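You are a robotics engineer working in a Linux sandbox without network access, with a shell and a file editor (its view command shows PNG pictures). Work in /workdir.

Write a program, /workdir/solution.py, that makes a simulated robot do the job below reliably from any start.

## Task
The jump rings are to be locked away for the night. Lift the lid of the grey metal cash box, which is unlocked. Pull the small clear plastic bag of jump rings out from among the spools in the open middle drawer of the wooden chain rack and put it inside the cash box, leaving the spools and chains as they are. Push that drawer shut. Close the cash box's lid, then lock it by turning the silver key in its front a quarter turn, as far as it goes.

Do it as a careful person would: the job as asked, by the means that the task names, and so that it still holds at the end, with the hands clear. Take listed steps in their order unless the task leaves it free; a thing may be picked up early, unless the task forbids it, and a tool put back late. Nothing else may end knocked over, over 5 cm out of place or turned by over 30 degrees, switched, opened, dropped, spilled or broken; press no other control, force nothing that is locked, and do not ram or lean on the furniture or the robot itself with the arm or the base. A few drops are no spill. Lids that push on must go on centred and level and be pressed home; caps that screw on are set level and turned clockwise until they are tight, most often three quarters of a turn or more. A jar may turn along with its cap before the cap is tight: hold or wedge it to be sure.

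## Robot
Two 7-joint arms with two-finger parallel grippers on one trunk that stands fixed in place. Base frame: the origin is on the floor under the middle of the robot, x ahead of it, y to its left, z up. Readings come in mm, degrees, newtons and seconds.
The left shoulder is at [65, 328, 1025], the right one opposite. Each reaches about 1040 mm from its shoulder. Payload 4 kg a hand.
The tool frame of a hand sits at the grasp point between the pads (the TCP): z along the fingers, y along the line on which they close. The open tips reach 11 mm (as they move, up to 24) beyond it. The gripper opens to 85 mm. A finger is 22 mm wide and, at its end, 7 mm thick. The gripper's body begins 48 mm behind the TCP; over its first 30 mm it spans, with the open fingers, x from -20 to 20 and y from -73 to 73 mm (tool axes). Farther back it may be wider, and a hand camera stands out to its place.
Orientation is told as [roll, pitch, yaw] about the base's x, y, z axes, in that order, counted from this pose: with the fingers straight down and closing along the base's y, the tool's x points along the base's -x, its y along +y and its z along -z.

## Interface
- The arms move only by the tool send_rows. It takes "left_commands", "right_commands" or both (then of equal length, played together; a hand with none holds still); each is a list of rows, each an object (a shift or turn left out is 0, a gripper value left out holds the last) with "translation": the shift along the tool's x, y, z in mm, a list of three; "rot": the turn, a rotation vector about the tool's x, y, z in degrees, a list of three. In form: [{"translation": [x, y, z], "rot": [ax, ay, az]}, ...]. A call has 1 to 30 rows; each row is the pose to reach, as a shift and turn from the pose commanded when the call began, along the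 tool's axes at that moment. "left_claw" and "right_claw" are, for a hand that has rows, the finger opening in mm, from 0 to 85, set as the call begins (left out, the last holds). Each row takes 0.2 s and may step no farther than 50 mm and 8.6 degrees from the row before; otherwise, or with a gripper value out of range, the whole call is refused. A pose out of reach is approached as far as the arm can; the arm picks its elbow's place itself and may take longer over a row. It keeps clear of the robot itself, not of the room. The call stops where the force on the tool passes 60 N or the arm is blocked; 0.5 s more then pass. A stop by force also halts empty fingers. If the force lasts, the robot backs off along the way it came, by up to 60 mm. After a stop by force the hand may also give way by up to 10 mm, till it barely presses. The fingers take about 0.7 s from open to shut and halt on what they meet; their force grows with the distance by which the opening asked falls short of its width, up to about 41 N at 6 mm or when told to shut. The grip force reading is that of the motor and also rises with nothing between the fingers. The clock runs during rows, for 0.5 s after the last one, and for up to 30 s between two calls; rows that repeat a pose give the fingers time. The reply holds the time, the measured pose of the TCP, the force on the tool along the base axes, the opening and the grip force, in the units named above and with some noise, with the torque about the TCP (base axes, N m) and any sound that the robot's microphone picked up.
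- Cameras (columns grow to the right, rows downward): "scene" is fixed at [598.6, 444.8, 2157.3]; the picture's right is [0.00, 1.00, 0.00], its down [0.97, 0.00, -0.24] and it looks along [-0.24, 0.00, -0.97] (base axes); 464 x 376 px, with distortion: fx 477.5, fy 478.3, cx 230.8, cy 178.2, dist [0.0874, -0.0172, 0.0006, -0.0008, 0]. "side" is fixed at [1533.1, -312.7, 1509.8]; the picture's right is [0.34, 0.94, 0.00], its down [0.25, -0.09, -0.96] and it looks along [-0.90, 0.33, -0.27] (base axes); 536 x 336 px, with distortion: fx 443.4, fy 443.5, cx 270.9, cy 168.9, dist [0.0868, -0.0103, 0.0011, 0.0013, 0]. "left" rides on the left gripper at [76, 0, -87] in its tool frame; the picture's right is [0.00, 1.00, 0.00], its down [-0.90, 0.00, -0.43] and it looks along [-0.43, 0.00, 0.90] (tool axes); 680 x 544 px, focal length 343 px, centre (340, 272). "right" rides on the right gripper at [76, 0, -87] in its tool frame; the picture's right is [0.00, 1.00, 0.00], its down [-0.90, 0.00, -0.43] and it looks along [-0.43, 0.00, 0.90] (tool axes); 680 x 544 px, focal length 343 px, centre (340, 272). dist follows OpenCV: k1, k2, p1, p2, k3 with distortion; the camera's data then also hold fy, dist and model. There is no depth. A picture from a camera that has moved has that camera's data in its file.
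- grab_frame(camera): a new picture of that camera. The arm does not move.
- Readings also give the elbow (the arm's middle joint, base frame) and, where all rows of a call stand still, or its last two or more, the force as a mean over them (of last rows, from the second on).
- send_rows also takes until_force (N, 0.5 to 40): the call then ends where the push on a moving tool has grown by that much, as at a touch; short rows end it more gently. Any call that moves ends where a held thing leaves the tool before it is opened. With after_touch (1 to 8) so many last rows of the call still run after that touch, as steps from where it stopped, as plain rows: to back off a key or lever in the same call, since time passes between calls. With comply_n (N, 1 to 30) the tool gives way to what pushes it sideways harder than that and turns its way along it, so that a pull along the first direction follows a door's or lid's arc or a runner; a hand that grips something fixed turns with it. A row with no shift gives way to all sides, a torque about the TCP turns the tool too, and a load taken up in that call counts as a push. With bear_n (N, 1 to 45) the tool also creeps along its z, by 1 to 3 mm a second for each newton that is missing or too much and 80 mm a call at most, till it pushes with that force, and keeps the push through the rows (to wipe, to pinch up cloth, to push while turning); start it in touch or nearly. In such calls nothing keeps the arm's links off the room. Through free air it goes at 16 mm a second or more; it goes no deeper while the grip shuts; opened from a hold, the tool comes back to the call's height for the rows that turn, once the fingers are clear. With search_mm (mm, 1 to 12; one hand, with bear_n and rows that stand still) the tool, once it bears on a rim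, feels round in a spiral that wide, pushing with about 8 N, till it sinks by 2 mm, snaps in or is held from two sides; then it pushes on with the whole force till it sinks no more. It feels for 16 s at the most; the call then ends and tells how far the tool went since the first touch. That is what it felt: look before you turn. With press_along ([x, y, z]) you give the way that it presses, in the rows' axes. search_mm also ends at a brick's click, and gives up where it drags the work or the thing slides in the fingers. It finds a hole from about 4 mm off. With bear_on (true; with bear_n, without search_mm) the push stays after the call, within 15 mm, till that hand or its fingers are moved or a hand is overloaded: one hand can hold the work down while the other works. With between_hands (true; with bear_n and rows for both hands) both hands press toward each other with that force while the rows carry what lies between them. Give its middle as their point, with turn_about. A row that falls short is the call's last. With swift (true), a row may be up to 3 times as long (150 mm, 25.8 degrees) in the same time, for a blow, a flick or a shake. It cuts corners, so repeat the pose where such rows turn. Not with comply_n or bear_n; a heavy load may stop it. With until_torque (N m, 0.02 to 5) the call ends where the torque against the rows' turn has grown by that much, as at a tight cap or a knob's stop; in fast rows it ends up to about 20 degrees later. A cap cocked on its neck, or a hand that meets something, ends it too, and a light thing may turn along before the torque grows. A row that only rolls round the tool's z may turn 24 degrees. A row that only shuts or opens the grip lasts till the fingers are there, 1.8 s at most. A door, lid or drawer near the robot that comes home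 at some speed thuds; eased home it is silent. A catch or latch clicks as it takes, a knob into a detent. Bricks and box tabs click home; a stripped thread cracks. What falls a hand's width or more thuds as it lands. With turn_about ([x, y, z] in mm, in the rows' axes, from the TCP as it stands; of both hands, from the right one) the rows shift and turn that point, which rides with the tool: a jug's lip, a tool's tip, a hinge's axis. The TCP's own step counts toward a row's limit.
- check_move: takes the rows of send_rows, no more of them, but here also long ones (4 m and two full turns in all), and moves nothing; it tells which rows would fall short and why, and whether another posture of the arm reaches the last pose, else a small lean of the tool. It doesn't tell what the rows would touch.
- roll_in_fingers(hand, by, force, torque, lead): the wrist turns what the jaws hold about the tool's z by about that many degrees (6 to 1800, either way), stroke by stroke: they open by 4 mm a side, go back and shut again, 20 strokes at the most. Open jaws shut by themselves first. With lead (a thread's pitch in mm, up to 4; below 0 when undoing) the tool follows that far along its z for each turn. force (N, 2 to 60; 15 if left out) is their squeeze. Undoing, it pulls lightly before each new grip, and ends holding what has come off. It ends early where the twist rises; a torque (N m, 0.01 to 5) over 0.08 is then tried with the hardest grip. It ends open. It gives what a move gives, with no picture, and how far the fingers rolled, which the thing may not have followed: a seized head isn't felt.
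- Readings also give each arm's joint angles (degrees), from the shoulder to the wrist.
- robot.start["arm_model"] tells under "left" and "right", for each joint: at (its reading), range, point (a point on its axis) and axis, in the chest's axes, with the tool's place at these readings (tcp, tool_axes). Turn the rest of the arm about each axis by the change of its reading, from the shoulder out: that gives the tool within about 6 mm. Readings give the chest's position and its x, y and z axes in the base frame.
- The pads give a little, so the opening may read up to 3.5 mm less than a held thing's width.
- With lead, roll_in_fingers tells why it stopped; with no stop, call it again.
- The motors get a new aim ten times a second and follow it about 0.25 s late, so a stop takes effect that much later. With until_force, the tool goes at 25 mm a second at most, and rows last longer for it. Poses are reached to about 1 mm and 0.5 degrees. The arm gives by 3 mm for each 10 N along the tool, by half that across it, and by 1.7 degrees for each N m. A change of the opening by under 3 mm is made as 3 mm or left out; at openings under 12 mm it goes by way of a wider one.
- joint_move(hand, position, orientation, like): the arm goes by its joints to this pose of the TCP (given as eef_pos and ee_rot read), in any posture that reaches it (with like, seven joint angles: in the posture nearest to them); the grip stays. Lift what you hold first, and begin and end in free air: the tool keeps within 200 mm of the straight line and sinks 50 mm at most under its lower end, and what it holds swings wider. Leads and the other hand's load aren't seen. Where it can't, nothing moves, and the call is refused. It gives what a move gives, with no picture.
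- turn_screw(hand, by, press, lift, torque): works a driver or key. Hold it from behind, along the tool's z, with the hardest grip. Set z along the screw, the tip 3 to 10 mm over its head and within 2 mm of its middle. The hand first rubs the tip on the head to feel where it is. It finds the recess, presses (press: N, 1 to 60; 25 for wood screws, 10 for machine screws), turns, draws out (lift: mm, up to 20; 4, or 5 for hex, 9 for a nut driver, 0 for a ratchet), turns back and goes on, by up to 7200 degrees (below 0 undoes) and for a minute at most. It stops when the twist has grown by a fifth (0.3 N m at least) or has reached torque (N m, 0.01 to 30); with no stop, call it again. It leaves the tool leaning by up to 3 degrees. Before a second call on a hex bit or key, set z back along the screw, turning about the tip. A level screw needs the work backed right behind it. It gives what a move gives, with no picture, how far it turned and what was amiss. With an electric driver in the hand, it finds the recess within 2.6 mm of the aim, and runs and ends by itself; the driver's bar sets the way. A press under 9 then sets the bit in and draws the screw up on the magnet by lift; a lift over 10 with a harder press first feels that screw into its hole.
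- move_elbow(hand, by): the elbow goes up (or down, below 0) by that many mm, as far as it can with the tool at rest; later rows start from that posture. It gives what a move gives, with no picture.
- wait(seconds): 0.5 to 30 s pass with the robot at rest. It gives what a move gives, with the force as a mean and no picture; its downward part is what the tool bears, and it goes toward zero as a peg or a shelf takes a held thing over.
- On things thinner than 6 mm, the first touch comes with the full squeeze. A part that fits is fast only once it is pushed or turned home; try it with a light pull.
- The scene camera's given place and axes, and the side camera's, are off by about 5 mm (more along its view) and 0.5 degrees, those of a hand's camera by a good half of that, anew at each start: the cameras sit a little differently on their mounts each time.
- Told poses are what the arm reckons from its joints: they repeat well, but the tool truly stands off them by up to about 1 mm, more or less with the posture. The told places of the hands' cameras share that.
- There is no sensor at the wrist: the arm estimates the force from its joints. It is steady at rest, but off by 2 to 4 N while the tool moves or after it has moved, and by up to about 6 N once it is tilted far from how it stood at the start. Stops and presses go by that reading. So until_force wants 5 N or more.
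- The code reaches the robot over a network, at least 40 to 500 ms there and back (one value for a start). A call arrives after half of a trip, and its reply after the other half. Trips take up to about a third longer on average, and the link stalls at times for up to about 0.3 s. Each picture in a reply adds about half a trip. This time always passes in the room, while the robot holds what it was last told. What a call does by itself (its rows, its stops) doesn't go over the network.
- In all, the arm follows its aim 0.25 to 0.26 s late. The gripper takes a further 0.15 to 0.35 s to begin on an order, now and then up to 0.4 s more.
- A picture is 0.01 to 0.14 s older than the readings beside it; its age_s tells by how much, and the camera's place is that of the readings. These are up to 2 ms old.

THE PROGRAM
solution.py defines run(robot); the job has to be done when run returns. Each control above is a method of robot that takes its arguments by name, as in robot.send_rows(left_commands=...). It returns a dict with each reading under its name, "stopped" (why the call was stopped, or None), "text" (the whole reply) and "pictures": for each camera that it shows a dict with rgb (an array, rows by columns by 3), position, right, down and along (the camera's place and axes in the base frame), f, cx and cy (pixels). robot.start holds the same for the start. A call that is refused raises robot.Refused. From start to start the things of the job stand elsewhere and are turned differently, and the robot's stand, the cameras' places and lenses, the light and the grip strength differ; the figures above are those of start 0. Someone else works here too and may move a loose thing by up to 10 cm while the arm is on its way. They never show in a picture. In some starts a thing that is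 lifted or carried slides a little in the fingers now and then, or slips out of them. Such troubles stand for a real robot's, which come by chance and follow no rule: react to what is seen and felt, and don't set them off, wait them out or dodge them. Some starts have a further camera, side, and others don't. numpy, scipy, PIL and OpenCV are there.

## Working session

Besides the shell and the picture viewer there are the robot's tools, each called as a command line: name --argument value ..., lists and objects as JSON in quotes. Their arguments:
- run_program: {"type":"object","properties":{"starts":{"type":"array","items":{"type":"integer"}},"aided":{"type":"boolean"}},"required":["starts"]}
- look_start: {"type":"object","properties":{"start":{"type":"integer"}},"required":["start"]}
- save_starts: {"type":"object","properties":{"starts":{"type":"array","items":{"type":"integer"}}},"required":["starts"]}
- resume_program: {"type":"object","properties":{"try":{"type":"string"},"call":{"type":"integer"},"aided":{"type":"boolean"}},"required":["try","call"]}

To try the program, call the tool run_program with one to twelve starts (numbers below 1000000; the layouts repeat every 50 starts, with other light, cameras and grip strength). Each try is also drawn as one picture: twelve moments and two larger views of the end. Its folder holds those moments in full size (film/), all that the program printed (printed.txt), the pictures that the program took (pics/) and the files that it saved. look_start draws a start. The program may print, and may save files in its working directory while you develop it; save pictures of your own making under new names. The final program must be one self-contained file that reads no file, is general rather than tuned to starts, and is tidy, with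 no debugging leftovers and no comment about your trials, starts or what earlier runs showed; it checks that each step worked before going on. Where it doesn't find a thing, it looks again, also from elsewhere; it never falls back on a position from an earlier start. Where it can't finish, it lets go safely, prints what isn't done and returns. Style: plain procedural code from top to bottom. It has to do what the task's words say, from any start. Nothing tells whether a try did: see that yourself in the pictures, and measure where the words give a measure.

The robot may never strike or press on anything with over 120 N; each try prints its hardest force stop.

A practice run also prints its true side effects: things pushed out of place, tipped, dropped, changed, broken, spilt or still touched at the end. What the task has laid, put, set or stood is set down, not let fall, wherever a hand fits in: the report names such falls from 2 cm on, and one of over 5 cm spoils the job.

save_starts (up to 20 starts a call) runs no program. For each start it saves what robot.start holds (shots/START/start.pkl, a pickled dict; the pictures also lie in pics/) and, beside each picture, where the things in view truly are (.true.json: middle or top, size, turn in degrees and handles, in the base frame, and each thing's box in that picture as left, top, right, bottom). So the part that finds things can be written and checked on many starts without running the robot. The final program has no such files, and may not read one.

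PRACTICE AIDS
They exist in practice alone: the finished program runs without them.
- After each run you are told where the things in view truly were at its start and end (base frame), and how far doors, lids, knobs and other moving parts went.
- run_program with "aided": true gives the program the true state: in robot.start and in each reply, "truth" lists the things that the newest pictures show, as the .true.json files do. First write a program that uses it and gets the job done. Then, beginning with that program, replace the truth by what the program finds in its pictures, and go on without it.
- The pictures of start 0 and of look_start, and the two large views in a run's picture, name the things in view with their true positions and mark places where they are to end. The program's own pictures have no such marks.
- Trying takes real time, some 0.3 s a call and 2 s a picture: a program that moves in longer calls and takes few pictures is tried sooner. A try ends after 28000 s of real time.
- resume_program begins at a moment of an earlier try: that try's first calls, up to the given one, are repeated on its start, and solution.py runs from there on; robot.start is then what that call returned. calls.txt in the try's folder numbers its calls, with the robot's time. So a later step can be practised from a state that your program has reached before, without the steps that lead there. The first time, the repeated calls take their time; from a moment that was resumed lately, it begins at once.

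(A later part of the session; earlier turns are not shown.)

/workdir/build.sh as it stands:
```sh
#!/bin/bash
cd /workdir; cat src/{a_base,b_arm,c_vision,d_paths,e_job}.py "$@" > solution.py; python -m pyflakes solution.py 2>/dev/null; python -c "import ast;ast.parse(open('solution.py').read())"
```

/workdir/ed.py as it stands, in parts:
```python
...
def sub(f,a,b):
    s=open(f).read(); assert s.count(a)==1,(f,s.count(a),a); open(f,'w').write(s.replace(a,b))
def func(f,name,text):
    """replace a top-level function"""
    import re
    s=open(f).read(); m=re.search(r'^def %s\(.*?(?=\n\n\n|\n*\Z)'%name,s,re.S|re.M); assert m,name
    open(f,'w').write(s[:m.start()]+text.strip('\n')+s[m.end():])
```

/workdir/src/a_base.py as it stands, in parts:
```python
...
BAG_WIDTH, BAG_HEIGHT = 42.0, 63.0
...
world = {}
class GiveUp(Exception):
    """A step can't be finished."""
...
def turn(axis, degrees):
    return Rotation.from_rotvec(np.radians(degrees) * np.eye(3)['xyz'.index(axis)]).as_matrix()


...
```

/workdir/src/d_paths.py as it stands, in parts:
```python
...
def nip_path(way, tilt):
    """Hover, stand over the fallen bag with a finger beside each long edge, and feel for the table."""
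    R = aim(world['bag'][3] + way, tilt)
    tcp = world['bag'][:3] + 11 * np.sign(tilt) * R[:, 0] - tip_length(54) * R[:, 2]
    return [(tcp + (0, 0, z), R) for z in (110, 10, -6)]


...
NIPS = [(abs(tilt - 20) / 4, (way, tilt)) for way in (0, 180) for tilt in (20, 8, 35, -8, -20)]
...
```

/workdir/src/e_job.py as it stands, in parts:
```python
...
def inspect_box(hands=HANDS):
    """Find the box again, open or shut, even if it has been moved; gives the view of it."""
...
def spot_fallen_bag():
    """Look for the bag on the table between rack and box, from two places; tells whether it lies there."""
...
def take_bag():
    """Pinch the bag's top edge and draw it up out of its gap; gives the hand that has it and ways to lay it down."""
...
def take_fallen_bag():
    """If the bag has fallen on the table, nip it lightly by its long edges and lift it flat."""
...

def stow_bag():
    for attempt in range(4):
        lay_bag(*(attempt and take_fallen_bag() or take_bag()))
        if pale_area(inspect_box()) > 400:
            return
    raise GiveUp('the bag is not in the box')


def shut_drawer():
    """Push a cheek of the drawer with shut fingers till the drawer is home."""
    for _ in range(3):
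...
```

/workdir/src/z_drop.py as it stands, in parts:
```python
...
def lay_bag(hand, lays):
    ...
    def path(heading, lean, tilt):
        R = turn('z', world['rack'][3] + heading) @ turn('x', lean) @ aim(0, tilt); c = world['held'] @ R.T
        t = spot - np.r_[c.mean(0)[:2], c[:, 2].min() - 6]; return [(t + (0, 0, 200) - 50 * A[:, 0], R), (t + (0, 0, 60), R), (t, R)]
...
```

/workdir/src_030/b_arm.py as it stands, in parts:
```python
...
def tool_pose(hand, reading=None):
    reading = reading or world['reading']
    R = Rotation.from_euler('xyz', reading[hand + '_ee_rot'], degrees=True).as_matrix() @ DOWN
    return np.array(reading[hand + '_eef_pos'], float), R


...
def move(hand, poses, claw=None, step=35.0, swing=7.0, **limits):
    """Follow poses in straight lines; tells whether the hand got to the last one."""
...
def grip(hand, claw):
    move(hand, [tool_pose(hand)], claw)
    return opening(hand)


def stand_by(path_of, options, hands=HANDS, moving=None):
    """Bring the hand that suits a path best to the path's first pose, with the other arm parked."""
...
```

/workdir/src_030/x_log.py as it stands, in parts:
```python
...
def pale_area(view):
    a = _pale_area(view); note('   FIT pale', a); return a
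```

```bash
cd /workdir && cat src/c_vision.py; cat src/z_drop.py src/x_log.py; cat fl.sh ed.py
```

```text
# ---------------------------------------------------------------- matching outlines in pictures

def as_view(reading, camera, masked=True):
    """A picture without distortion, its camera, and its edges as doubled-angle fields at several blurs."""
    picture = reading['pictures'][camera]
    lens = np.array([[picture['f'], 0, picture['cx']], [0, picture.get('fy', picture['f']), picture['cy']], [0, 0, 1]])
    rgb = np.ascontiguousarray(picture['rgb'])
    eye, axes = np.array(picture['position'], float), np.array([picture[k] for k in ('right', 'down', 'along')])
    clear = np.ones(rgb.shape[:2], np.uint8)
    if 'dist' in picture:
        rgb, clear = (cv2.undistort(image, lens, np.array(picture['dist'])) for image in (rgb, clear))
    if camera in HANDS and masked:
        p, R = tool_pose(camera, reading)
        eye += R @ world['mount'][camera]
        v, u = np.indices(clear.shape)
        rays = np.dstack([u, v, clear]) @ np.linalg.inv(lens).T @ axes @ R
        start = (eye - p) @ R
        hits = start + rays * ((12 - start[0]) / np.minimum(rays[..., :1], -1e-3))
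        gap = reading[camera + '_width']
        aside, back = np.abs(hits[..., 1]) - gap / 2, tip_length(gap) + 1 - hits[..., 2]
        clear[(back > 0) & (aside > -gap / 7 - 1) & (aside < 12 + 2.5 * np.maximum(0, back - 22)) | (back > 58)] = 0
    clear = cv2.erode(clear, np.ones((7, 7)), borderValue=0)
    tone = cv2.GaussianBlur(np.sqrt(rgb * np.float32(255)), (0, 0), 1.0)
    dx, dy = cv2.Sobel(tone, -1, 1, 0), cv2.Sobel(tone, -1, 0, 1)
    thin = cv2.Canny(dx.astype(np.int16), dy.astype(np.int16), 6, 12, L2gradient=True) > 0
    doubled = np.dstack([(dy * dy - dx * dx).mean(2), -2 * (dx * dy).mean(2)])
    size = np.linalg.norm(doubled, axis=2) + 1e-3
    field = doubled * (thin * clear / (size + 16 * np.sqrt(size)))[..., None]
    fields = [(UNIT * np.dstack([cv2.GaussianBlur(field, (0, 0), blur) * blur * 2.5, clear])).astype(np.int16)
              for blur in BLURS]
    busy = cv2.GaussianBlur(np.sqrt(size), (0, 0), 2) / tone.mean(2).clip(30)
    warmth = np.log((tone[..., 0] + 5) / (tone[..., 2] + 5))
    grey = np.clip(1.5 - busy / 0.12, 0, 1) * np.clip(1.5 - warmth / 0.06, 0, 1) * clear
    return dict(rgb=rgb, eye=eye, rays=lens @ axes, f=picture['f'], fields=fields, grey=grey, clear=clear)


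def grab(camera):
    """The present readings, with a new picture."""
    return {**world['reading'], 'pictures': world['robot'].grab_frame(camera=camera)['pictures']}


def pixels(view, points):
    """Where points lie in a picture, and how far in front of its camera."""
    seen = (points - view['eye']) @ view['rays'].T
    return seen[..., :2] / np.maximum(seen[..., 2:], 1), seen[..., 2:]


def read(image, spots):
    """An image's values at a stack of rows of pixels; nought outside it."""
    return cv2.remap(image, spots.astype(np.float32), None, cv2.INTER_LINEAR)


def lines(segments, spacing):
    """Points along edges (from, to, the normals of the two faces that meet there), with direction and normals."""
    rows = []
    for a, b, *normals in np.array(segments, float):
        n = max(1, round(np.linalg.norm(b - a) / spacing))
        rows += [(a + (b - a) * (i + 0.5) / n, (b - a) / np.linalg.norm(b - a), *normals) for i in range(n)]
    return np.array(rows, np.float32)


def cuboid(low, high, faces):
    """The edges round the named faces of a cuboid; capitals stand for the high sides."""
    out = []
    for (i, j), m, n in itertools.product(((1, 2), (0, 2), (0, 1)), (0, 1), (0, 1)):
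        normals = [np.eye(3)[k] * (2 * side - 1) for k, side in ((i, m), (j, n)) if ('xyz', 'XYZ')[side][k] in faces]
        if normals:
            a, b = np.array(low, float), np.array(high, float)
            a[i] = b[i] = (low, high)[m][i]
            a[j] = b[j] = (low, high)[n][j]
            out.append((a, b, normals[0], normals[-1]))
    return out


def match(view, parts, blur):
    """For stacked poses of parts (outline, origins, axes): how much of the outline meets edges, how much is in view."""
    met = shown = 0
    for outline, origins, axes in parts:
        rays = (view['rays'] @ axes).transpose(0, 2, 1).astype(np.float32)
        offsets = outline[:, 0] - ((view['eye'] - origins)[:, None] @ axes).astype(np.float32)
        seen, along = offsets @ rays, outline[:, 1] @ rays
        depth = np.maximum(seen[..., 2:], 1)
        spots = seen[..., :2] / depth
        du, dv = np.moveaxis(along[..., :2] - spots * along[..., 2:], 2, 0)
        level = np.abs(np.log(BLURS * np.median(depth[::50]) / blur / view['f'])).argmin()
        cos, sin, clear = np.moveaxis(read(view['fields'][level], spots) / UNIT, 2, 0)
        facing = np.minimum(*(np.einsum('hnk,nk->hn', offsets, outline[:, k]) for k in (2, 3))) < 0
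        agreement = (cos * (du * du - dv * dv) + 2 * sin * du * dv) / (du * du + dv * dv + 1e-6)
        met += (np.clip(agreement, -0.3, 0.8) * facing).sum(1)
        shown += (clear * facing).sum(1)
    return met, shown


def search(score, guess, spread, units, blur, count=2000):
    """The values within a spread that score best, from coarse to fine; units are the changes that move things 1 mm."""
    random = np.random.default_rng(0)
    tries = guess + spread * random.uniform(-1, 1, (count, len(guess)))
    tries[0] = guess
    while True:
        marks = np.concatenate([score(batch, blur) for batch in np.array_split(tries, len(tries) // 1500 + 1)])
        best = tries[np.argsort(-marks)[:max(25, len(tries) // 40)]]
        if blur < 0.2:
            return best[:5].mean(0)
        blur *= 0.7
        tries = np.repeat(best, 16, 0)
        tries = np.vstack([best, tries + 0.8 * blur * np.array(units) * random.standard_normal(tries.shape)])
        tries = np.clip(tries, guess - spread, guess + spread)


def calibrate(hand, readings):
    """How far a hand's camera truly sits from its told place, by the grey backs of the open pads."""
    views = [(as_view(reading, hand, masked=False), tool_pose(hand, reading)) for reading in readings]
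    backs = lines([edge for y in (-49.5, 44.5) for edge in cuboid((0, y, -25.7), (11, y + 5, 8.4), 'X')], 1.5)

    def score(shifts, blur):
        return sum(match(view, [(backs, p - shifts @ R.T, np.tile(R, (len(shifts), 1, 1)))], blur)[0]
                   for view, (p, R) in views)
    return search(score, np.zeros(3), np.array([9, 9, 12]), (1, 1, 1), 0.8, 12000)


# ---------------------------------------------------------------- the cash box

def turns(axis, degrees):
    return Rotation.from_rotvec(np.outer(degrees, np.eye(3)['xyz'.index(axis)]), degrees=True).as_matrix()


def box_parts(values, spacing):
    """The outlines of body, lid and key for a stack of (x, y, z, yaw, lid angle, key angle)."""
    shut = np.median(values[:, 4]) < 10
    body = cuboid((1, -124.5, 0.5), (169.5, 124.5, 53.5), 'xXyY' if shut else 'xyYZ')
    lid = cuboid((-168, -124.5, 1.5), (0, 124.5, 28), 'xXyYZ' if shut else 'xyYzZ')
    lid += cuboid((-177.5, -88, 3), (-168, -32, 8), 'xz')
    if not shut:
        body += cuboid((4, -121.5, 0), (166.5, 121.5, 53.5), 'Z') + cuboid((166.5, -121.5, 3.5), (169, 121.5, 53.5), 'x')
        lid += cuboid((-165, -121.5, 1.5), (-3, 121.5, 25), 'z')
    key = cuboid((-9.5, -10.3, -1.5), (9.5, 10.3, 1.5), 'zZ')
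    origins, axes = values[:, :3], turns('z', values[:, 3])
    return [(lines(body, spacing), origins, axes),
            (lines(lid, spacing), origins + axes @ HINGE, axes @ turns('y', values[:, 4])),
            (lines(key, spacing / 2), origins + axes @ KEY_HEAD, axes @ turns('x', 90 - values[:, 5]))]


def fit(views, parts_of, guess, spread, blur, count=2000, weigh=None):
    """The place of a thing that suits some views best, and the share of its outline in view that meets edges."""
    def score(values, blur):
        parts = parts_of(values, np.clip(3 * blur, 6, 40))
        return sum(match(view, parts, blur)[0] * (weigh(view, values) if weigh else 1) for view in views)
    values = search(score, np.array(guess, float), np.array(spread), (1, 1, 1, 0.45, 0.4, 3)[:len(guess)], blur, count)
    met, shown = np.sum([match(view, parts_of(values[None], 4), 1.0) for view in views], 0)[:, 0]
    return values, met / max(shown, 100)


def greyness(view, values, points):
    """How plain and grey a picture is at points of a thing, for a stack of places."""
    spots, _ = pixels(view, values[:, None, :3] + np.array(points) @ turns('z', values[:, 3]).transpose(0, 2, 1))
    return read(view['grey'], spots).mean(1)


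def grey_lid(view, values):
    return greyness(view, values, [(x, y, 82) for x in (30, 85, 140) for y in (-90, -30, 30, 90)])


# ---------------------------------------------------------------- the chain rack

def board(profile, near, far):
    """The edges of a pair of side boards, whose profile (x, z) runs clockwise, between two distances from the middle."""
    out = []
    for (x, z), (u, w) in zip(profile, profile[1:]):
        for y, outward in ((near, -1), (far, 1), (-near, 1), (-far, -1)):
            out.append(((x, y, z), (u, y, w), (z - w, 0, u - x), (0, outward, 0)))
    return out


def rails(places):
    """Edges that run across the rack at (x, z)."""
    return [((x, -170, z), (x, 170, z), (-1, 0, 0), (0, 0, 1)) for x, z in places]


def rack_parts(values, spacing):
    """The outlines of the rack and its middle drawer for a stack of (x, y, z, yaw, how far the drawer is out)."""
    rack = board([(25, 0), (116, 350), (208, 380), (286, 352), (286, 0)], 200, 209)
    rack += board([(95, 260), (120, 366)], 175, 187) + rails([(111, 268), (136, 357)])
    drawer = board([(-64, 140), (-39, 242), (-5, 242)], 175, 187) + board([(0, 189), (95, 189)], 175, 187)
    drawer += rails([(-49.5, 144), (-28.5, 230.5), (-19, 229.5)])
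    origins, axes = values[:, :3], turns('z', values[:, 3])
    return [(lines(rack, 2 * spacing), origins, axes),
            (lines(drawer, 1.5 * spacing), origins + axes[..., 0] * (DRAWER_TRAVEL - values[:, 4:]), axes)]


# ---------------------------------------------------------------- the bag

def slivers(view, distance):
    """What is under 7 mm wide and bluer than the wood round it, at several blurs."""
    tone = cv2.GaussianBlur(view['rgb'].astype(np.float32), (0, 0), 0.6)
    cool = np.log((tone[..., 2] + 12) / (tone[..., 0] + 12))
    size = 2 * round(3.5 * view['f'] / distance) + 1
    thin = cv2.morphologyEx(cool, cv2.MORPH_TOPHAT, cv2.getStructuringElement(cv2.MORPH_ELLIPSE, (size, size)))
    thin = np.clip((thin - 0.04) / 0.14, 0, 1) * view['clear']
    return [cv2.GaussianBlur(thin, (0, 0), blur) for blur in BLURS]


def fit_bag(views, place, spread, count):
    """The middle of the upright bag's top edge and its yaw, near a place, and how clearly it shows (0 to 1)."""
    origin, axes = frame(place)
    distance = np.linalg.norm(views[0]['eye'] - origin)
    images = [slivers(view, distance) for view in views]
    points = np.array([(x, 0, -z) for z in (1, 9, 17) for x in np.linspace(-19.5, 19.5, 12)]
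                      + [(x, 0, -1) for x in np.linspace(22.5, 37, 6)])

    def score(values, blur):
        spots = origin + (values[:, None, :3] + points @ turns('z', values[:, 3]).transpose(0, 2, 1)) @ axes.T
        level = np.abs(np.log(BLURS * distance / blur / views[0]['f'])).argmin()
        seen = np.array([read(image[level], pixels(view, spots)[0]) for view, image in zip(views, images)])
        thirds, beyond = seen[..., :36].reshape(len(views), -1, 3, 3, 4).mean(4), seen[..., 36:].mean(2)
        marks = 0.25 * thirds[:, :, 0].mean(2) + 0.45 * thirds.mean((2, 3)) + 0.3 * thirds.mean(2).min(2) - beyond / 2
        return np.sort(marks, 0)[-2:].mean(0)
    values = search(score, np.zeros(4), np.array(spread), (1, 1, 1, 2.5), 2.5, count)
    return np.r_[origin + axes @ values[:3], place[3] + values[3]], score(values[None], 0.5)[0]


def from_above(view, place, low, high):
    """A level rectangle of a thing at 1 mm a pixel: its points in the base frame, their colours, and which show."""
    origin, axes = frame(place)
    points = origin + np.mgrid[low[0]:high[0], low[1]:high[1], low[2]:low[2] + 1][..., 0].transpose(1, 2, 0) @ axes.T
    spots, _ = pixels(view, points)
    return points, read(view['rgb'], spots), read(view['clear'], spots) > 0


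def fit_fallen_bag(view):
    """The middle and yaw of the bag lying between rack and box, and how clearly its faint rim shows (0 to 1)."""
    points, rgb, clear = from_above(view, world['rack'], (-50, -500, 0), (260, -200))
    light = cv2.GaussianBlur(np.log(rgb[..., 0].astype(np.float32) + 10), (0, 0), 1.0)
    table = cv2.erode(np.uint8(clear & (light > np.percentile(light, 80) - 0.3)), np.ones((9, 9)))[..., None]
    slope = np.dstack(np.gradient(light)) * table
    slope = np.clip((slope - cv2.GaussianBlur(slope, (0, 0), 5)) * table / 0.01, -1, 1)
    fields = [cv2.GaussianBlur(slope, (0, 0), blur) * blur for blur in BLURS]
    rim = np.linspace([(-27, -21), (-27, 21), (-29, -19)], [(19, -21), (19, 21), (-29, 19)], 14).reshape(-1, 2)
    inward = np.tile([(0, 1), (0, -1), (1, 0)], (14, 1))

    def score(values, blur):
        turned = turns('z', -values[:, 2])[:, :2, :2]
        seen = read(fields[np.abs(np.log(BLURS / blur)).argmin()], (values[:, None, :2] + rim @ turned)[..., ::-1])
        sides = np.minimum((seen * (inward @ turned)).sum(2), 1).reshape(-1, 14, 3).mean(1)
        return (sides.mean(1) + np.median(sides, 1) + sides.min(1)) / 3
    values = search(score, np.array([155.0, 150, 0]), np.array([145, 135, 180]), (1, 1, 2), 3, 200000)
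    place = np.r_[points[round(values[0]), round(values[1])], world['rack'][3] + values[2]]
    return place, score(values[None], 1)[0]


def pale_area(view):
    """The area (square mm) of the largest pale patch on that part of the box's floor that its walls leave in view."""
    origin, axes = frame(world['box'])
    points, rgb, clear = from_above(view, world['box'], (6, -119, 4), (165, 119))
    rim = (points + (view['eye'] - points) * 50 / (view['eye'][2] - points[..., 2:]) - origin) @ axes
    clear &= (rim[..., 0] > 9) & (np.abs(rim[..., 1]) < 117)
    light = cv2.GaussianBlur(np.log(rgb[..., 0].astype(np.float32) + 10), (0, 0), 1.5)
    pale = cv2.morphologyEx(light * clear, cv2.MORPH_TOPHAT, np.ones((55, 55))) > 0.18
    pale = cv2.morphologyEx(pale.astype(np.uint8), cv2.MORPH_OPEN, np.ones((13, 13)))
    return cv2.connectedComponentsWithStats(pale)[2][1:, cv2.CC_STAT_AREA].max(initial=0)

_lay_bag, _fit_flat = lay_bag, fit_fallen_bag
def fit_fallen_bag(view):
    place, q = _fit_flat(view); o, A = frame(world['rack']); g = TRUE['g']
    note('   FIT flat', (place[:3] - o) @ A, round(place[3] - world['rack'][3]), 'q %.2f' % q, 'err', (place[:3] - g[0]) @ turn('z', place[3]), round((place[3] - g[1] + 180) % 180 - 90, 1)); return place, q
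DROPPED = []
def lay_bag(hand, lays):
    if DROPPED: return _lay_bag(hand, lays)
    DROPPED.append(1); rng = np.random.default_rng(int(world['reading']['clock'] * 1000))
    o, A = frame(world['rack']); b = world['box']; wall = ((b[:3] + turn('z', b[3]) @ (40, 125, 0) - o) @ A)[1]
    spot = o + A @ (rng.uniform(20, 50), min(-255, (wall - 209) / 2 + rng.uniform(-15, 15)), 0)
    def path(heading, lean, tilt):
        R = turn('z', world['rack'][3] + heading) @ turn('x', lean) @ aim(0, tilt); c = world['held'] @ R.T
        t = spot - np.r_[c.mean(0)[:2], c[:, 2].min() - 6]; return [(t + (0, 0, 200) - 50 * A[:, 0], R), (t + (0, 0, 60), R), (t, R)]
    _, op = stand_by(path, [(rng.uniform(0, 25), (h, l, t)) for h in (-30, 0, 30, 60) for l in (0, 20, -20) for t in (15, 35)], (hand,))
    move(hand, path(*op)[1:], step=25); del world['held']
    grip(hand, 14); world['robot'].wait(seconds=1); move(hand, path(*op)[1::-1])
def shut_drawer(): raise GiveUp('test ends')
def let_go(): pass


# ---- development overlay: logging
import pickle, time, sys, traceback
np.set_printoptions(precision=1, suppress=True, linewidth=220)
_print = print
def note(*a):
    with open('log.txt', 'a') as f: _print(*a, file=f)
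TRUE = {}
def true_places(r):
    if 'truth' not in r: return
    T = {t['name']: t for t in r['truth']}
    if 'cash box lid' in T:
        l = T['cash box lid']; yaw = np.degrees(np.arctan2(-l['axis'][0], l['axis'][1]))
        box = np.array([*(np.array(l['pivot']) - turn('z', yaw) @ HINGE)[:2], TABLE, yaw, l['now'], TRUE.get('box', [90] * 6)[5]])
        if 'cash box key' in T:
            k = np.array(T['cash box key']['pivot']); d = l['pivot'] - k; box[3] = (yaw + np.degrees(np.arctan2(d[1], d[0]))) / 2; box[:2] = k[:2]; box[5] = T['cash box key']['now']
        TRUE['box'] = box
    if 'middle chain drawer' in T:
        dr = T['middle chain drawer']; a = np.degrees(np.arctan2(-dr['axis'][1], -dr['axis'][0]))
        TRUE['rack'] = np.array([*(dr['centre'] + np.array(dr['axis']) * (125 - dr['now']))[:2], TABLE, a, dr['now']])
    if 'small bag of jump rings' in T:
        g = T['small bag of jump rings']; TRUE['bag'] = np.array([*g['centre'][:2], g['foot_top_z'][1], g.get('yaw', 0)]); TRUE['g'] = (g['centre'], g.get('yaw'), g.get('tilt'), g.get('foot_top_z'))
def versus(name, place):
    if name not in TRUE: return ''
    e = place - TRUE[name]; e[:3] = e[:3] @ turn('z', TRUE[name][3]); return 'err %s' % e
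class Logged:
    def __init__(s, robot): s.r = robot; s.start = robot.start; s.Refused = robot.Refused; s.n = 0; true_places(robot.start)
    def __getattr__(s, name):
        def call(**kw):
            h = kw.get('hand') or ('left' if 'left_commands' in kw else 'right')
            try: r = getattr(s.r, name)(**kw)
            except s.Refused as e:
                note('REFUSED', name, e); raise
            s.n += 1; true_places(r)
            if name in ('send_rows', 'joint_move'):
                ex = [l[:200] for l in r['text'].split('\n') if not l.startswith(('left_', 'right_', 'clock', 'chest')) and 'joints allow' not in l]
                note('%3d %s %s t%.0f' % (s.n, name[0], h[0], r['clock']), np.array(r[h + '_eef_pos']), 'F', np.array(r[h + '_contact_force']), 'w', r[h + '_width'], 'q', np.round(r[h + '_joint angles']).astype(int), ex or '')
            return r
        return call
def caller():
    return '/'.join(f.name for f in traceback.extract_stack()[:-2] if f.name in globals() and f.name not in ('run', 'look', 'overviews', 'grab'))
_run, _plan, _grab, _fit, _fit_bag, _pale_area = run, plan, grab, fit, fit_bag, pale_area
def run(robot): _run(Logged(robot)); note('END cpu %.0f' % time.process_time(), TRUE)
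def plan(path_of, options, hands=HANDS, moving=None, onward=False):
    out = _plan(path_of, options, hands, moving, onward); note('PLAN', caller(), out[0], out[1], out[2].round()); return out
COUNT = [0]
def grab(cam):
    reply = _grab(cam); COUNT[0] += 1; name = '%02d_%s_%s' % (COUNT[0], cam, caller().replace('_', '').replace('/', '-')); p = dict(reply['pictures'][cam])
    cv2.imwrite(name + '.png', p.pop('rgb')[:, :, ::-1])
    pickle.dump((p, {k: v for k, v in reply.items() if k != 'pictures'}, {'true': TRUE, **{k: v for k, v in world.items() if k in ('box', 'rack', 'bag', 'held', 'mount')}}), open(name + '.pkl', 'wb'))
    note('   LOOK', name, TRUE.get('g', ''))
    return reply
def fit(views, parts_of, *a):
    place, q = _fit(views, parts_of, *a); name = parts_of.__name__[:-6]; note('   FIT', caller(), name, place, 'q %.2f' % q, versus(name, place)); return place, q
def fit_bag(*a):
    place, q = _fit_bag(*a); note('   FIT', caller(), 'bag', place, 'q %.2f' % q, versus('bag', place)); return place, q
def pale_area(view):
    a = _pale_area(view); note('   FIT pale', a); return a
for d in runs/$1_*; do echo == $d; sed -n '/PLAN stow_bag\/lay_bag/,$p' $d/log.txt | sed 's/ q \[[^]]*\]//; s/stow_bag\///; s/take_fallen_bag/tfb/;s/the commanded pose.*//;s/stopped in row//; s/the force on the tool changed by as much as was asked/touch/; s/\[[-0-9. ]*\]$//' | grep "FIT flat\|PLAN tfb/stand\|PLAN lay\|FIT pale\|\['\|REFUS\|PLAN take_bag" | cut -c1-150; done
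A,B,C,D,E,X=('/workdir/src/'+f for f in ('a_base.py','b_arm.py','c_vision.py','d_paths.py','e_job.py','x_log.py'))
def sub(f,a,b):
    s=open(f).read(); assert s.count(a)==1,(f,s.count(a),a); open(f,'w').write(s.replace(a,b))
def func(f,name,text):
    """replace a top-level function"""
    import re
    s=open(f).read(); m=re.search(r'^def %s\(.*?(?=\n\n\n|\n*\Z)'%name,s,re.S|re.M); assert m,name
    open(f,'w').write(s[:m.start()]+text.strip('\n')+s[m.end():])
```

```bash
cd /workdir && diff src_030/d_paths.py src/d_paths.py; diff src_030/e_job.py src/e_job.py; cat ev.py
```

```text
44a45,51
> def nip_path(way, tilt):
>     """Hover, stand over the fallen bag with a finger beside each long edge, and feel for the table."""
>     R = aim(world['bag'][3] + way, tilt)
>     tcp = world['bag'][:3] + 11 * np.sign(tilt) * R[:, 0] - tip_length(54) * R[:, 2]
>     return [(tcp + (0, 0, z), R) for z in (110, 10, -6)]
> 
> 
49c56
<     knuckles = [R @ (x, y, -55) for x in (-25, 25) for y in (-62, 62) if R[2, 1] * y < 0]
---
>     knuckles = [R @ (x, 62 * -np.sign(lean), -55) for x in (-25, 25)]
62c69
<     corner = origin + axes @ (here[0] - back, np.clip(there[1], -280, 280), here[2])
---
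>     corner = origin + axes @ (here[0] - back, np.clip(there[1], min(here[1], -280), 280), here[2])
109a117
> NIPS = [(abs(tilt - 20) / 4, (way, tilt)) for way in (0, 180) for tilt in (20, 8, 35, -8, -20)]
114d121
< CARRIES = [(extra + back / 4, (back, *option)) for extra, option in LAYS for back in (0, 70, 150)]
135a136,144
> def spot_fallen_bag():
>     """Look for the bag on the table between rack and box, from two places; tells whether it lies there."""
>     for view in itertools.islice(overviews('rack', (50, -300, 0), 320, HANDS), 2):
>         world['bag'], quality = fit_fallen_bag(view)
>         if quality > 0.38:
>             return True
>     return False
> 
> 
162c171
<     """Pinch the bag's top edge and draw it up out of its gap; gives the hand that has it."""
---
>     """Pinch the bag's top edge and draw it up out of its gap; gives the hand that has it and ways to lay it down."""
173c182
<                     return hand
---
>                     return hand, LAYS
180c189,211
< def lay_bag(hand):
---
> def take_fallen_bag():
>     """If the bag has fallen on the table, nip it lightly by its long edges and lift it flat."""
>     for _ in range(6):
>         if not spot_fallen_bag():
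>             return None
>         hand, (way, tilt) = stand_by(nip_path, NIPS)
>         path = nip_path(way, tilt)
>         if move(hand, path[1:2], claw=54, until_force=10):
>             move(hand, path[2:], step=1.5, until_force=6)
>             for claw in (45, 39.5):
>                 p, R = tool_pose(hand)
>                 move(hand, [(p, R)] * 8, claw, bear_n=5, press_along=(-R[2]).tolist())
>             if move(hand, path[1:2], step=3) and world['reading'][hand + '_grasp_force'] > 1.5:
>                 corners = [(x * BAG_HEIGHT / 2, y * BAG_WIDTH / 2, 0) for x in (-1, 1) for y in (-1, 1)]
>                 world['held'] = (world['bag'][:3] + corners @ turn('z', world['bag'][3]).T - p) @ R
>                 move(hand, path[:1], step=15)
>                 return hand, [(0, (heading, 0, tilt, 0)) for heading in range(0, 360, 20)]
>         grip(hand, 54)
>         move(hand, path[:1])
>     return None
> 
> 
> def lay_bag(hand, lays):
182c213,214
<     _, (back, *option), _ = plan(lambda *o: carry_path(hand, *o), CARRIES, (hand,), onward=True)
---
>     carries = [(extra + back / 4, (back, *option)) for extra, option in lays for back in (0, 70, 150)]
>     _, (back, *option), _ = plan(lambda *o: carry_path(hand, *o), carries, (hand,), onward=True)
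186c218
<         _, option = stand_by(lay_path, LAYS, (hand,))
---
>         _, option = stand_by(lay_path, lays, (hand,))
191,192c223,224
<         for claw in (12, 26):
<             grip(hand, claw)
---
>         for wider in (11, 14):
>             grip(hand, opening(hand) + wider)
198,199c230,231
<     for _ in range(3):
<         lay_bag(take_bag())
---
>     for attempt in range(4):
>         lay_bag(*(attempt and take_fallen_bag() or take_bag()))
import subprocess,sys
out=subprocess.run(['python','stats.py']+sys.argv[1:],capture_output=True,text=True).stdout.split('\n')
for l in out:
    if l[:3].isdigit():
        if not l.endswith('[]'): print(l[:330])
    elif l: print(l[:58].strip().replace('refine_','r_').replace('approach_','a_').replace('inspect_','i_'),l[58:].split('mean')[0].replace('start',''),('max'+l.split('max')[1]) if 'max' in l else '')
```

```bash
cd /workdir && cat > _e.py <<'EOF'
from ed import *
sub(D,"62 * -np.sign(lean)","62 * np.sign(lean)")
sub('/workdir/src/z_drop.py',"""    move(hand, path(*op)[1:], step=25); del world['held']
    grip(hand, 14); world['robot'].wait(seconds=1); move(hand, path(*op)[1::-1])""","""    P = path(*op); move(hand, P[1:], step=25); del world['held']
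    grip(hand, 14); world['robot'].wait(seconds=1); move(hand, P[1::-1])""")
func(E,'stow_bag','''
def stow_bag():
    fallen = None
    for _ in range(4):
        lay_bag(*(fallen or take_bag()))
        if pale_area(inspect_box()) > 400:
            return
        fallen = take_fallen_bag()
    raise GiveUp('the bag is not in the box')
''')
EOF
python _e.py; ./build.sh src/x_log.py src/z_drop.py
```

```text
(no output)
```

```bash
cd /workdir && cat > _e.py <<'EOF'
from ed import *
func(E,'stow_bag','''
def stow_bag():
    """Take the bag from the drawer, or from the table if it has slipped there, till it is seen in the box."""
    for attempt in range(4):
        hand, lays = take_fallen_bag() if attempt and spot_fallen_bag() else take_bag()
        lay_bag(hand, lays)
        if pale_area(inspect_box()) > 400:
            return
    raise GiveUp('the bag is not in the box')
''')
func(E,'take_fallen_bag','''
def take_fallen_bag():
    """Nip the bag lightly by its long edges and lift it flat; gives the hand that has it and ways to lay it down."""
    for _ in range(6):
        hand, (way, tilt) = stand_by(nip_path, NIPS)
        path = nip_path(way, tilt)
        if move(hand, path[1:2], claw=54, until_force=10):
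            move(hand, path[2:], step=1.5, until_force=6)
            for claw in (45, 39.5):
                p, R = tool_pose(hand)
                move(hand, [(p, R)] * 8, claw, bear_n=5, press_along=(-R[2]).tolist())
            if move(hand, path[1:2], step=3) and world['reading'][hand + '_grasp_force'] > 1.5:
                corners = [(x * BAG_HEIGHT / 2, y * BAG_WIDTH / 2, 0) for x in (-1, 1) for y in (-1, 1)]
                world['held'] = (world['bag'][:3] + corners @ turn('z', world['bag'][3]).T - p) @ R
                move(hand, path[:1], step=15)
                return hand, [(0, (heading, 0, tilt, 0)) for heading in range(0, 360, 20)]
        grip(hand, 54)
        move(hand, path[:1])
        if not spot_fallen_bag():
            break
    raise GiveUp('the fallen bag does not come off the table')
''')
EOF
python _e.py; ./build.sh src/x_log.py src/z_drop.py
```

```text
(no output)
```

run_program --starts '[237,242,249,243,255,261]' --aided true

```text
start 237: the program ran to its end; ended at 235 s after 78 calls; force stops 0; side effects: none; picture: runs/036_start237/film.png
truly, at the start (base frame, mm): cash box lid middle [658.0, -146.0, 1016.0], turned to -0.0 degrees (shut 0.0, open 105.0); small bag of jump rings middle [610.0, 400.0, 1111.0], turned 31.0 degrees; middle chain drawer middle [571.0, 359.0, 1106.0], slid to 125.0 (shut 0.0, open 125.0); cash box key middle [570.0, -165.0, 969.0], turned to 90.0 degrees (shut 0.0, open 90.0); gold rolo chain middle [529.0, 393.0, 1124.0]; blue enamel chain middle [529.0, 275.0, 1124.0]; green bead chain middle [529.0, 255.0, 1123.0]; gold wheat chain middle [530.0, 415.0, 1127.0]; right looped gold chain middle [532.0, 294.0, 1064.0]; left looped gold chain middle [532.0, 418.0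, 1062.0]; fine gold chain middle [529.0, 494.0, 1124.0]; green enamel chain spool middle [596.0, 371.0, 1102.0], turned -90.0 degrees; red enamel chain spool middle [596.0, 302.0, 1109.0], turned -90.0 degrees; gold rolo chain spool middle [595.0, 407.0, 1102.0], turned -90.0 degrees; garnet bead chain spool middle [595.0, 229.0, 1102.0], turned -90.0 degrees; gold cable chain spool middle [596.0, 441.0, 1102.0], turned -90.0 degrees
truly, at the end (base frame, mm): cash box lid middle [785.0, -108.0, 1075.0], turned to 105.0 degrees (shut 0.0, open 105.0); small bag of jump rings middle [706.0, 76.0, 940.0], turned 0.0 degrees; cash box top [666.0, -142.0, 943.0], turned -74.0 degrees; middle chain drawer middle [571.0, 359.0, 1106.0], slid to 125.0 (shut 0.0, open 125.0); cash box key middle [571.0, -166.0, 969.0], turned to 90.0 degrees (shut 0.0, open 90.0)
truly, parts that move: cash box lid turns from 0 (shut) to 105 (open) degrees: -0 at the start, -0 to 105 on the way, 105 at the end; middle chain drawer slides from 0 (shut) to 125 (open) mm: 125 at the start, 125 to 125 on the way, 125 at the end; cash box key turns from 0 (shut) to 90 (open) degrees: 90 at the start, 90 to 90 on the way, 90 at the end; welder power key slides from 0 (shut) to 2 (open) mm: -0 at the start, -0 to -0 on the way, -0 at the end; top chain drawer slides from 0 (shut) to 125 (open) mm: 0 at the start, 0 to 0 on the way, 0 at the end
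Not done: put the bag in it, shut the drawer, close the lid, lock the box (it is out of reach).

start 242: the program ran to its end; ended at 216 s after 77 calls; force stops 0; side effects: none; picture: runs/036_start242/film.png
truly, at the start (base frame, mm): cash box lid middle [722.0, -330.0, 1016.0], turned to -0.0 degrees (shut 0.0, open 105.0); small bag of jump rings middle [660.0, 300.0, 1111.0], turned 31.0 degrees; middle chain drawer middle [621.0, 259.0, 1106.0], slid to 125.0 (shut 0.0, open 125.0); cash box key middle [632.0, -327.0, 969.0], turned to 90.0 degrees (shut 0.0, open 90.0); gold ring chain middle [580.0, 354.0, 1125.0]; gold figaro chain middle [580.0, 273.0, 1125.0]; left looped gold chain middle [582.0, 318.0, 1062.0]; green bead chain middle [579.0, 155.0, 1123.0]; gold cable chain spool middle [646.0, 341.0, 1102.0], turned -90.0 degrees; gold rolo chain spool middle [645.0, 307.0, 1102.0], turned -90.0 degrees; gold ring chain spool middle [650.0, 373.0, 1102.0], turned -90.0 degrees; green enamel chain spool middle [646.0, 271.0, 1102.0], turned -90.0 degrees; gold bar chain spool middle [644.0, 410.0, 1102.0], turned -90.0 degrees; red enamel chain spool middle [646.0, 202.0, 1109.0], turned -90.0 degrees; gold wheat chain spool middle [678.0, 325.0, 1102.0], turned -90.0 degrees; short empty spool middle [677.0, 357.0, 1093.0], turned -90.0 degrees
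truly, at the end (base frame, mm): cash box lid middle [855.0, -328.0, 1075.0], turned to 105.0 degrees (shut 0.0, open 105.0); small bag of jump rings middle [721.0, -44.0, 940.0], turned 1.0 degrees; cash box top [730.0, -329.0, 943.0], turned -89.0 degrees; middle chain drawer middle [621.0, 259.0, 1106.0], slid to 125.0 (shut 0.0, open 125.0); cash box key middle [633.0, -327.0, 969.0], turned to 90.0 degrees (shut 0.0, open 90.0)
truly, parts that move: cash box lid turns from 0 (shut) to 105 (open) degrees: -0 at the start, -0 to 105 on the way, 105 at the end; middle chain drawer slides from 0 (shut) to 125 (open) mm: 125 at the start, 125 to 125 on the way, 125 at the end; cash box key turns from 0 (shut) to 90 (open) degrees: 90 at the start, 90 to 90 on the way, 90 at the end; welder power key slides from 0 (shut) to 2 (open) mm: -0 at the start, -0 to -0 on the way, -0 at the end; weld energy dial turns from 0 (shut) to 90 (open) degrees: 0 at the start, 0 to 0 on the way, 0 at the end
Not done: put the bag in it, shut the drawer, close the lid, lock the box (it is out of reach).

start 249: the program ran to its end; ended at 224 s after 92 calls; force stops 0; side effects: none; picture: runs/036_start249/film.png
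truly, at the start (base frame, mm): cash box lid middle [696.0, -178.0, 1016.0], turned to -0.0 degrees (shut 0.0, open 105.0); small bag of jump rings middle [610.0, 350.0, 1111.0], turned 31.0 degrees; middle chain drawer middle [571.0, 309.0, 1106.0], slid to 125.0 (shut 0.0, open 125.0); cash box key middle [607.0, -195.0, 969.0], turned to 90.0 degrees (shut 0.0, open 90.0); gold rolo chain middle [529.0, 343.0, 1124.0]; gold figaro chain middle [530.0, 323.0, 1125.0]; gold wheat chain middle [530.0, 365.0, 1127.0]; green enamel chain middle [530.0, 304.0, 1126.0]; gold paperclip chain middle [530.0, 285.0, 1127.0]; gold ring chain middle [530.0, 404.0, 1125.0]; rainbow enamel chain middle [530.0, 265.0, 1127.0]; left looped gold chain middle [532.0, 368.0, 1062.0]; gold bar chain middle [529.0, 423.0, 1124.0]; red enamel chain middle [530.0, 245.0, 1125.0]; right looped gold chain middle [532.0, 244.0, 1064.0]; gold rolo chain spool middle [595.0, 357.0, 1102.0], turned -90.0 degrees
truly, at the end (base frame, mm): cash box lid middle [824.0, -145.0, 1075.0], turned to 105.0 degrees (shut 0.0, open 105.0); small bag of jump rings middle [701.0, -174.0, 943.0], turned -37.0 degrees; cash box top [703.0, -174.0, 943.0], turned -76.0 degrees; middle chain drawer middle [571.0, 309.0, 1106.0], slid to 125.0 (shut 0.0, open 125.0); cash box key middle [608.0, -195.0, 969.0], turned to 90.0 degrees (shut 0.0, open 90.0)
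truly, parts that move: cash box lid turns from 0 (shut) to 105 (open) degrees: -0 at the start, -0 to 105 on the way, 105 at the end; middle chain drawer slides from 0 (shut) to 125 (open) mm: 125 at the start, 125 to 125 on the way, 125 at the end; cash box key turns from 0 (shut) to 90 (open) degrees: 90 at the start, 90 to 90 on the way, 90 at the end; welder power key slides from 0 (shut) to 2 (open) mm: -0 at the start, -0 to -0 on the way, -0 at the end; top chain drawer slides from 0 (shut) to 125 (open) mm: 0 at the start, 0 to 0 on the way, 0 at the end
Not done: shut the drawer, close the lid, lock the box (test ends).

start 243: the program ran to its end; ended at 246 s after 85 calls; force stops 0; side effects: none; picture: runs/036_start243/film.png
truly, at the start (base frame, mm): cash box lid middle [660.0, -163.0, 1016.0], turned to -0.0 degrees (shut 0.0, open 105.0); small bag of jump rings middle [610.0, 400.0, 1111.0], turned 31.0 degrees; middle chain drawer middle [571.0, 359.0, 1106.0], slid to 125.0 (shut 0.0, open 125.0); cash box key middle [571.0, -154.0, 969.0], turned to 90.0 degrees (shut 0.0, open 90.0); gold paperclip chain middle [530.0, 335.0, 1127.0]; green enamel chain middle [530.0, 354.0, 1126.0]; rainbow enamel chain middle [530.0, 315.0, 1127.0]; gold figaro chain middle [530.0, 373.0, 1125.0]; red enamel chain middle [530.0, 295.0, 1125.0]; gold rolo chain middle [529.0, 393.0, 1124.0]; blue enamel chain middle [529.0, 275.0, 1124.0]; green bead chain middle [529.0, 255.0, 1123.0]; gold wheat chain middle [530.0, 415.0, 1127.0]; right looped gold chain middle [532.0, 294.0, 1064.0]; pink bead chain middle [529.0, 236.0, 1124.0]; left looped gold chain middle [532.0, 418.0, 1062.0]
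truly, at the end (base frame, mm): cash box lid middle [793.0, -170.0, 1075.0], turned to 105.0 degrees (shut 0.0, open 105.0); small bag of jump rings middle [662.0, -158.0, 943.0], turned -32.0 degrees; cash box top [669.0, -162.0, 943.0], turned -93.0 degrees; middle chain drawer middle [571.0, 359.0, 1106.0], slid to 125.0 (shut 0.0, open 125.0); cash box key middle [571.0, -154.0, 969.0], turned to 90.0 degrees (shut 0.0, open 90.0)
truly, parts that move: cash box lid turns from 0 (shut) to 105 (open) degrees: -0 at the start, -0 to 105 on the way, 105 at the end; middle chain drawer slides from 0 (shut) to 125 (open) mm: 125 at the start, 125 to 125 on the way, 125 at the end; cash box key turns from 0 (shut) to 90 (open) degrees: 90 at the start, 90 to 90 on the way, 90 at the end; welder power key slides from 0 (shut) to 2 (open) mm: -0 at the start, -0 to -0 on the way, -0 at the end; weld energy dial turns from 0 (shut) to 90 (open) degrees: 0 at the start, 0 to 0 on the way, 0 at the end; top chain drawer slides from 0 (shut) to 125 (open) mm: 0 at the start, 0 to 0 on the way, 0 at the end; bottom chain drawer slides from 0 (shut) to 125 (open) mm: 0 at the start, 0 to 0 on the way, 0 at the end
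Not done: shut the drawer, close the lid, lock the box (test ends).

start 255: the program ran to its end; ended at 212 s after 84 calls; force stops 0; side effects: none; picture: runs/036_start255/film.png
truly, at the start (base frame, mm): cash box lid middle [717.0, -237.0, 1016.0], turned to -0.0 degrees (shut 0.0, open 105.0); small bag of jump rings middle [660.0, 300.0, 1111.0], turned 31.0 degrees; middle chain drawer middle [621.0, 259.0, 1106.0], slid to 125.0 (shut 0.0, open 125.0); cash box key middle [627.0, -246.0, 969.0], turned to 90.0 degrees (shut 0.0, open 90.0); left looped gold chain middle [582.0, 318.0, 1062.0]; green bead chain middle [579.0, 155.0, 1123.0]; gold cable chain spool middle [646.0, 341.0, 1102.0], turned -90.0 degrees; gold rolo chain spool middle [645.0, 307.0, 1102.0], turned -90.0 degrees; gold ring chain spool middle [650.0, 373.0, 1102.0], turned -90.0 degrees; green enamel chain spool middle [646.0, 271.0, 1102.0], turned -90.0 degrees; gold bar chain spool middle [644.0, 410.0, 1102.0], turned -90.0 degrees; red enamel chain spool middle [646.0, 202.0, 1109.0], turned -90.0 degrees; gold wheat chain spool middle [678.0, 325.0, 1102.0], turned -90.0 degrees; short empty spool middle [677.0, 357.0, 1093.0], turned -90.0 degrees; fine gold chain spool middle [675.0, 391.0, 1104.0], turned -90.0 degrees; gold figaro chain spool middle [676.0, 290.0, 1102.0], turned -90.0 degrees
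truly, at the end (base frame, mm): cash box lid middle [848.0, -217.0, 1075.0], turned to 105.0 degrees (shut 0.0, open 105.0); small bag of jump rings middle [704.0, -262.0, 943.0], turned -31.0 degrees; cash box top [724.0, -235.0, 943.0], turned -81.0 degrees; middle chain drawer middle [621.0, 259.0, 1106.0], slid to 125.0 (shut 0.0, open 125.0); cash box key middle [627.0, -246.0, 969.0], turned to 90.0 degrees (shut 0.0, open 90.0)
truly, parts that move: cash box lid turns from 0 (shut) to 105 (open) degrees: -0 at the start, -0 to 105 on the way, 105 at the end; middle chain drawer slides from 0 (shut) to 125 (open) mm: 125 at the start, 125 to 125 on the way, 125 at the end; cash box key turns from 0 (shut) to 90 (open) degrees: 90 at the start, 90 to 90 on the way, 90 at the end; welder power key slides from 0 (shut) to 2 (open) mm: -0 at the start, -0 to -0 on the way, -0 at the end; top chain drawer slides from 0 (shut) to 125 (open) mm: 0 at the start, 0 to 0 on the way, 0 at the end
Not done: shut the drawer, close the lid, lock the box (test ends).

start 261: the program ran to its end; ended at 142 s after 55 calls; force stops 0; side effects: none; picture: runs/036_start261/film.png
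truly, at the start (base frame, mm): cash box lid middle [714.0, -185.0, 1016.0], turned to -0.0 degrees (shut 0.0, open 105.0); small bag of jump rings middle [660.0, 300.0, 1111.0], turned 31.0 degrees; middle chain drawer middle [621.0, 259.0, 1106.0], slid to 125.0 (shut 0.0, open 125.0); cash box key middle [624.0, -195.0, 969.0], turned to 90.0 degrees (shut 0.0, open 90.0); left looped gold chain middle [582.0, 318.0, 1062.0]; gold cable chain spool middle [646.0, 341.0, 1102.0], turned -90.0 degrees; gold rolo chain spool middle [645.0, 307.0, 1102.0], turned -90.0 degrees; gold ring chain spool middle [650.0, 373.0, 1102.0], turned -90.0 degrees; green enamel chain spool middle [646.0, 271.0, 1102.0], turned -90.0 degrees; gold bar chain spool middle [644.0, 410.0, 1102.0], turned -90.0 degrees; red enamel chain spool middle [646.0, 202.0, 1109.0], turned -90.0 degrees; gold wheat chain spool middle [678.0, 325.0, 1102.0], turned -90.0 degrees; short empty spool middle [677.0, 357.0, 1093.0], turned -90.0 degrees; fine gold chain spool middle [675.0, 391.0, 1104.0], turned -90.0 degrees; gold figaro chain spool middle [676.0, 290.0, 1102.0], turned -90.0 degrees; gold curb chain spool middle [674.0, 421.0, 1104.0], turned -90.0 degrees
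truly, at the end (base frame, mm): cash box lid middle [844.0, -163.0, 1075.0], turned to 105.0 degrees (shut 0.0, open 105.0); small bag of jump rings middle [658.0, -17.0, 940.0], turned 31.0 degrees; cash box top [722.0, -183.0, 943.0], turned -80.0 degrees; middle chain drawer middle [621.0, 259.0, 1106.0], slid to 125.0 (shut 0.0, open 125.0); cash box key middle [625.0, -196.0, 969.0], turned to 90.0 degrees (shut 0.0, open 90.0)
truly, parts that move: cash box lid turns from 0 (shut) to 105 (open) degrees: -0 at the start, -0 to 105 on the way, 105 at the end; middle chain drawer slides from 0 (shut) to 125 (open) mm: 125 at the start, 125 to 125 on the way, 125 at the end; cash box key turns from 0 (shut) to 90 (open) degrees: 90 at the start, 90 to 90 on the way, 90 at the end; top chain drawer slides from 0 (shut) to 125 (open) mm: 0 at the start, 0 to 0 on the way, 0 at the end
Not done: put the bag in it, shut the drawer, close the lid, lock the box (it is out of reach).
```

```bash
cd /workdir && bash fl.sh 036
```

```text
== runs/036_start237
PLAN lay_bag/stand_by left (0, 20, 35) 
   FIT pale 0
   FIT flat [  53. -301.    0.] -90 q 0.71 err [-3.   0.2 -0.7] 1.1
PLAN tfb/stand_by left (0, 8) 
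 59 s l t173 [623.3  50.6 965. ] F [ 0.4  0.  -0.1] w 40.0 [' 3 (left hand): the held thing left the tool; 
   FIT flat [  61. -301.    0.] -90 q 0.67 err [-4.   0.2 -0.7] 0.1
PLAN tfb/stand_by right (180, 35) 
   FIT flat [ 138. -278.    0.] -90 q 0.79 err [-6.1  1.2 -0.7] 0.2
== runs/036_start242
PLAN lay_bag/stand_by left (0, 0, 35) 
   FIT pale 0
   FIT flat [  38. -351.    0.] -90 q 0.55 err [-3.   0.3 -0.3] -1.1
PLAN tfb/stand_by right (180, 20) 
 60 s r t163 [655.4 -87.3 966.1] F [-0.4 -0.2  0. ] w 40.0 [' 5 (right hand): the held thing left the tool; 
   FIT flat [  50. -351.    0.] -90 q 0.61 err [-3.   3.3 -0.3] -1.0
PLAN tfb/stand_by right (180, 20) 
   FIT flat [ 107. -300.    0.] -88 q 0.64 err [-3.7  3.5 -0.3] 0.5
== runs/036_start243
PLAN lay_bag/stand_by left (-30, 20, 15) 
   FIT pale 0
   FIT flat [  39. -318.    0.] -105 q 0.70 err [-2.2  2.2  2. ] -0.4
PLAN tfb/stand_by right (180, 20) 
   FIT flat [  97. -311.    0.] -105 q 0.77 err [-3.  -1.1  2. ] -0.2
PLAN tfb/stand_by right (180, 35) 
 71 s r t210 [666.9  45.3 964.1] F [-0.7  1.6 -2.7] w 45.2 [' 8 (right hand): the held thing left the tool; 
PLAN lay_bag/lay_bag right (0, 60, 0, 35, 0) 
   FIT pale 2273
== runs/036_start249
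PLAN lay_bag/stand_by left (0, 0, 35) 
   FIT pale 0
   FIT flat [  53. -257.    0.] 90 q 0.57 err [-1.6 -0.3  1. ] 1.3
PLAN tfb/stand_by right (0, 35) 
 78 s r t190 [623.3  51.5 963.6] F [ 2.  -1.   1.3] w 44.8 [' 4 (right hand): the held thing left the tool; 
PLAN lay_bag/lay_bag right (0, 40, 0, 35, 0) 
   FIT pale 2187
== runs/036_start255
PLAN lay_bag/stand_by left (0, 0, 35) 
   FIT pale 237
   FIT flat [  56. -256.    0.] 90 q 0.65 err [-3.  -1.4 -2. ] 1.5
PLAN tfb/stand_by right (0, 35) 
PLAN lay_bag/lay_bag right (0, 40, 0, 35, 0) 
 81 s r t201 [ 707.2 -254.4 1056.3] F [0.  1.7 0. ] w 39.8 ['heard: thud', ' 4 (right hand): the held thing left the tool; 
   FIT pale 2221
== runs/036_start261
PLAN lay_bag/stand_by left (0, 0, 35) 
   FIT pale 0
   FIT flat [  39. -273.    0.] -58 q 0.61 err [-4.1  2.  -0.1] 0.5
```

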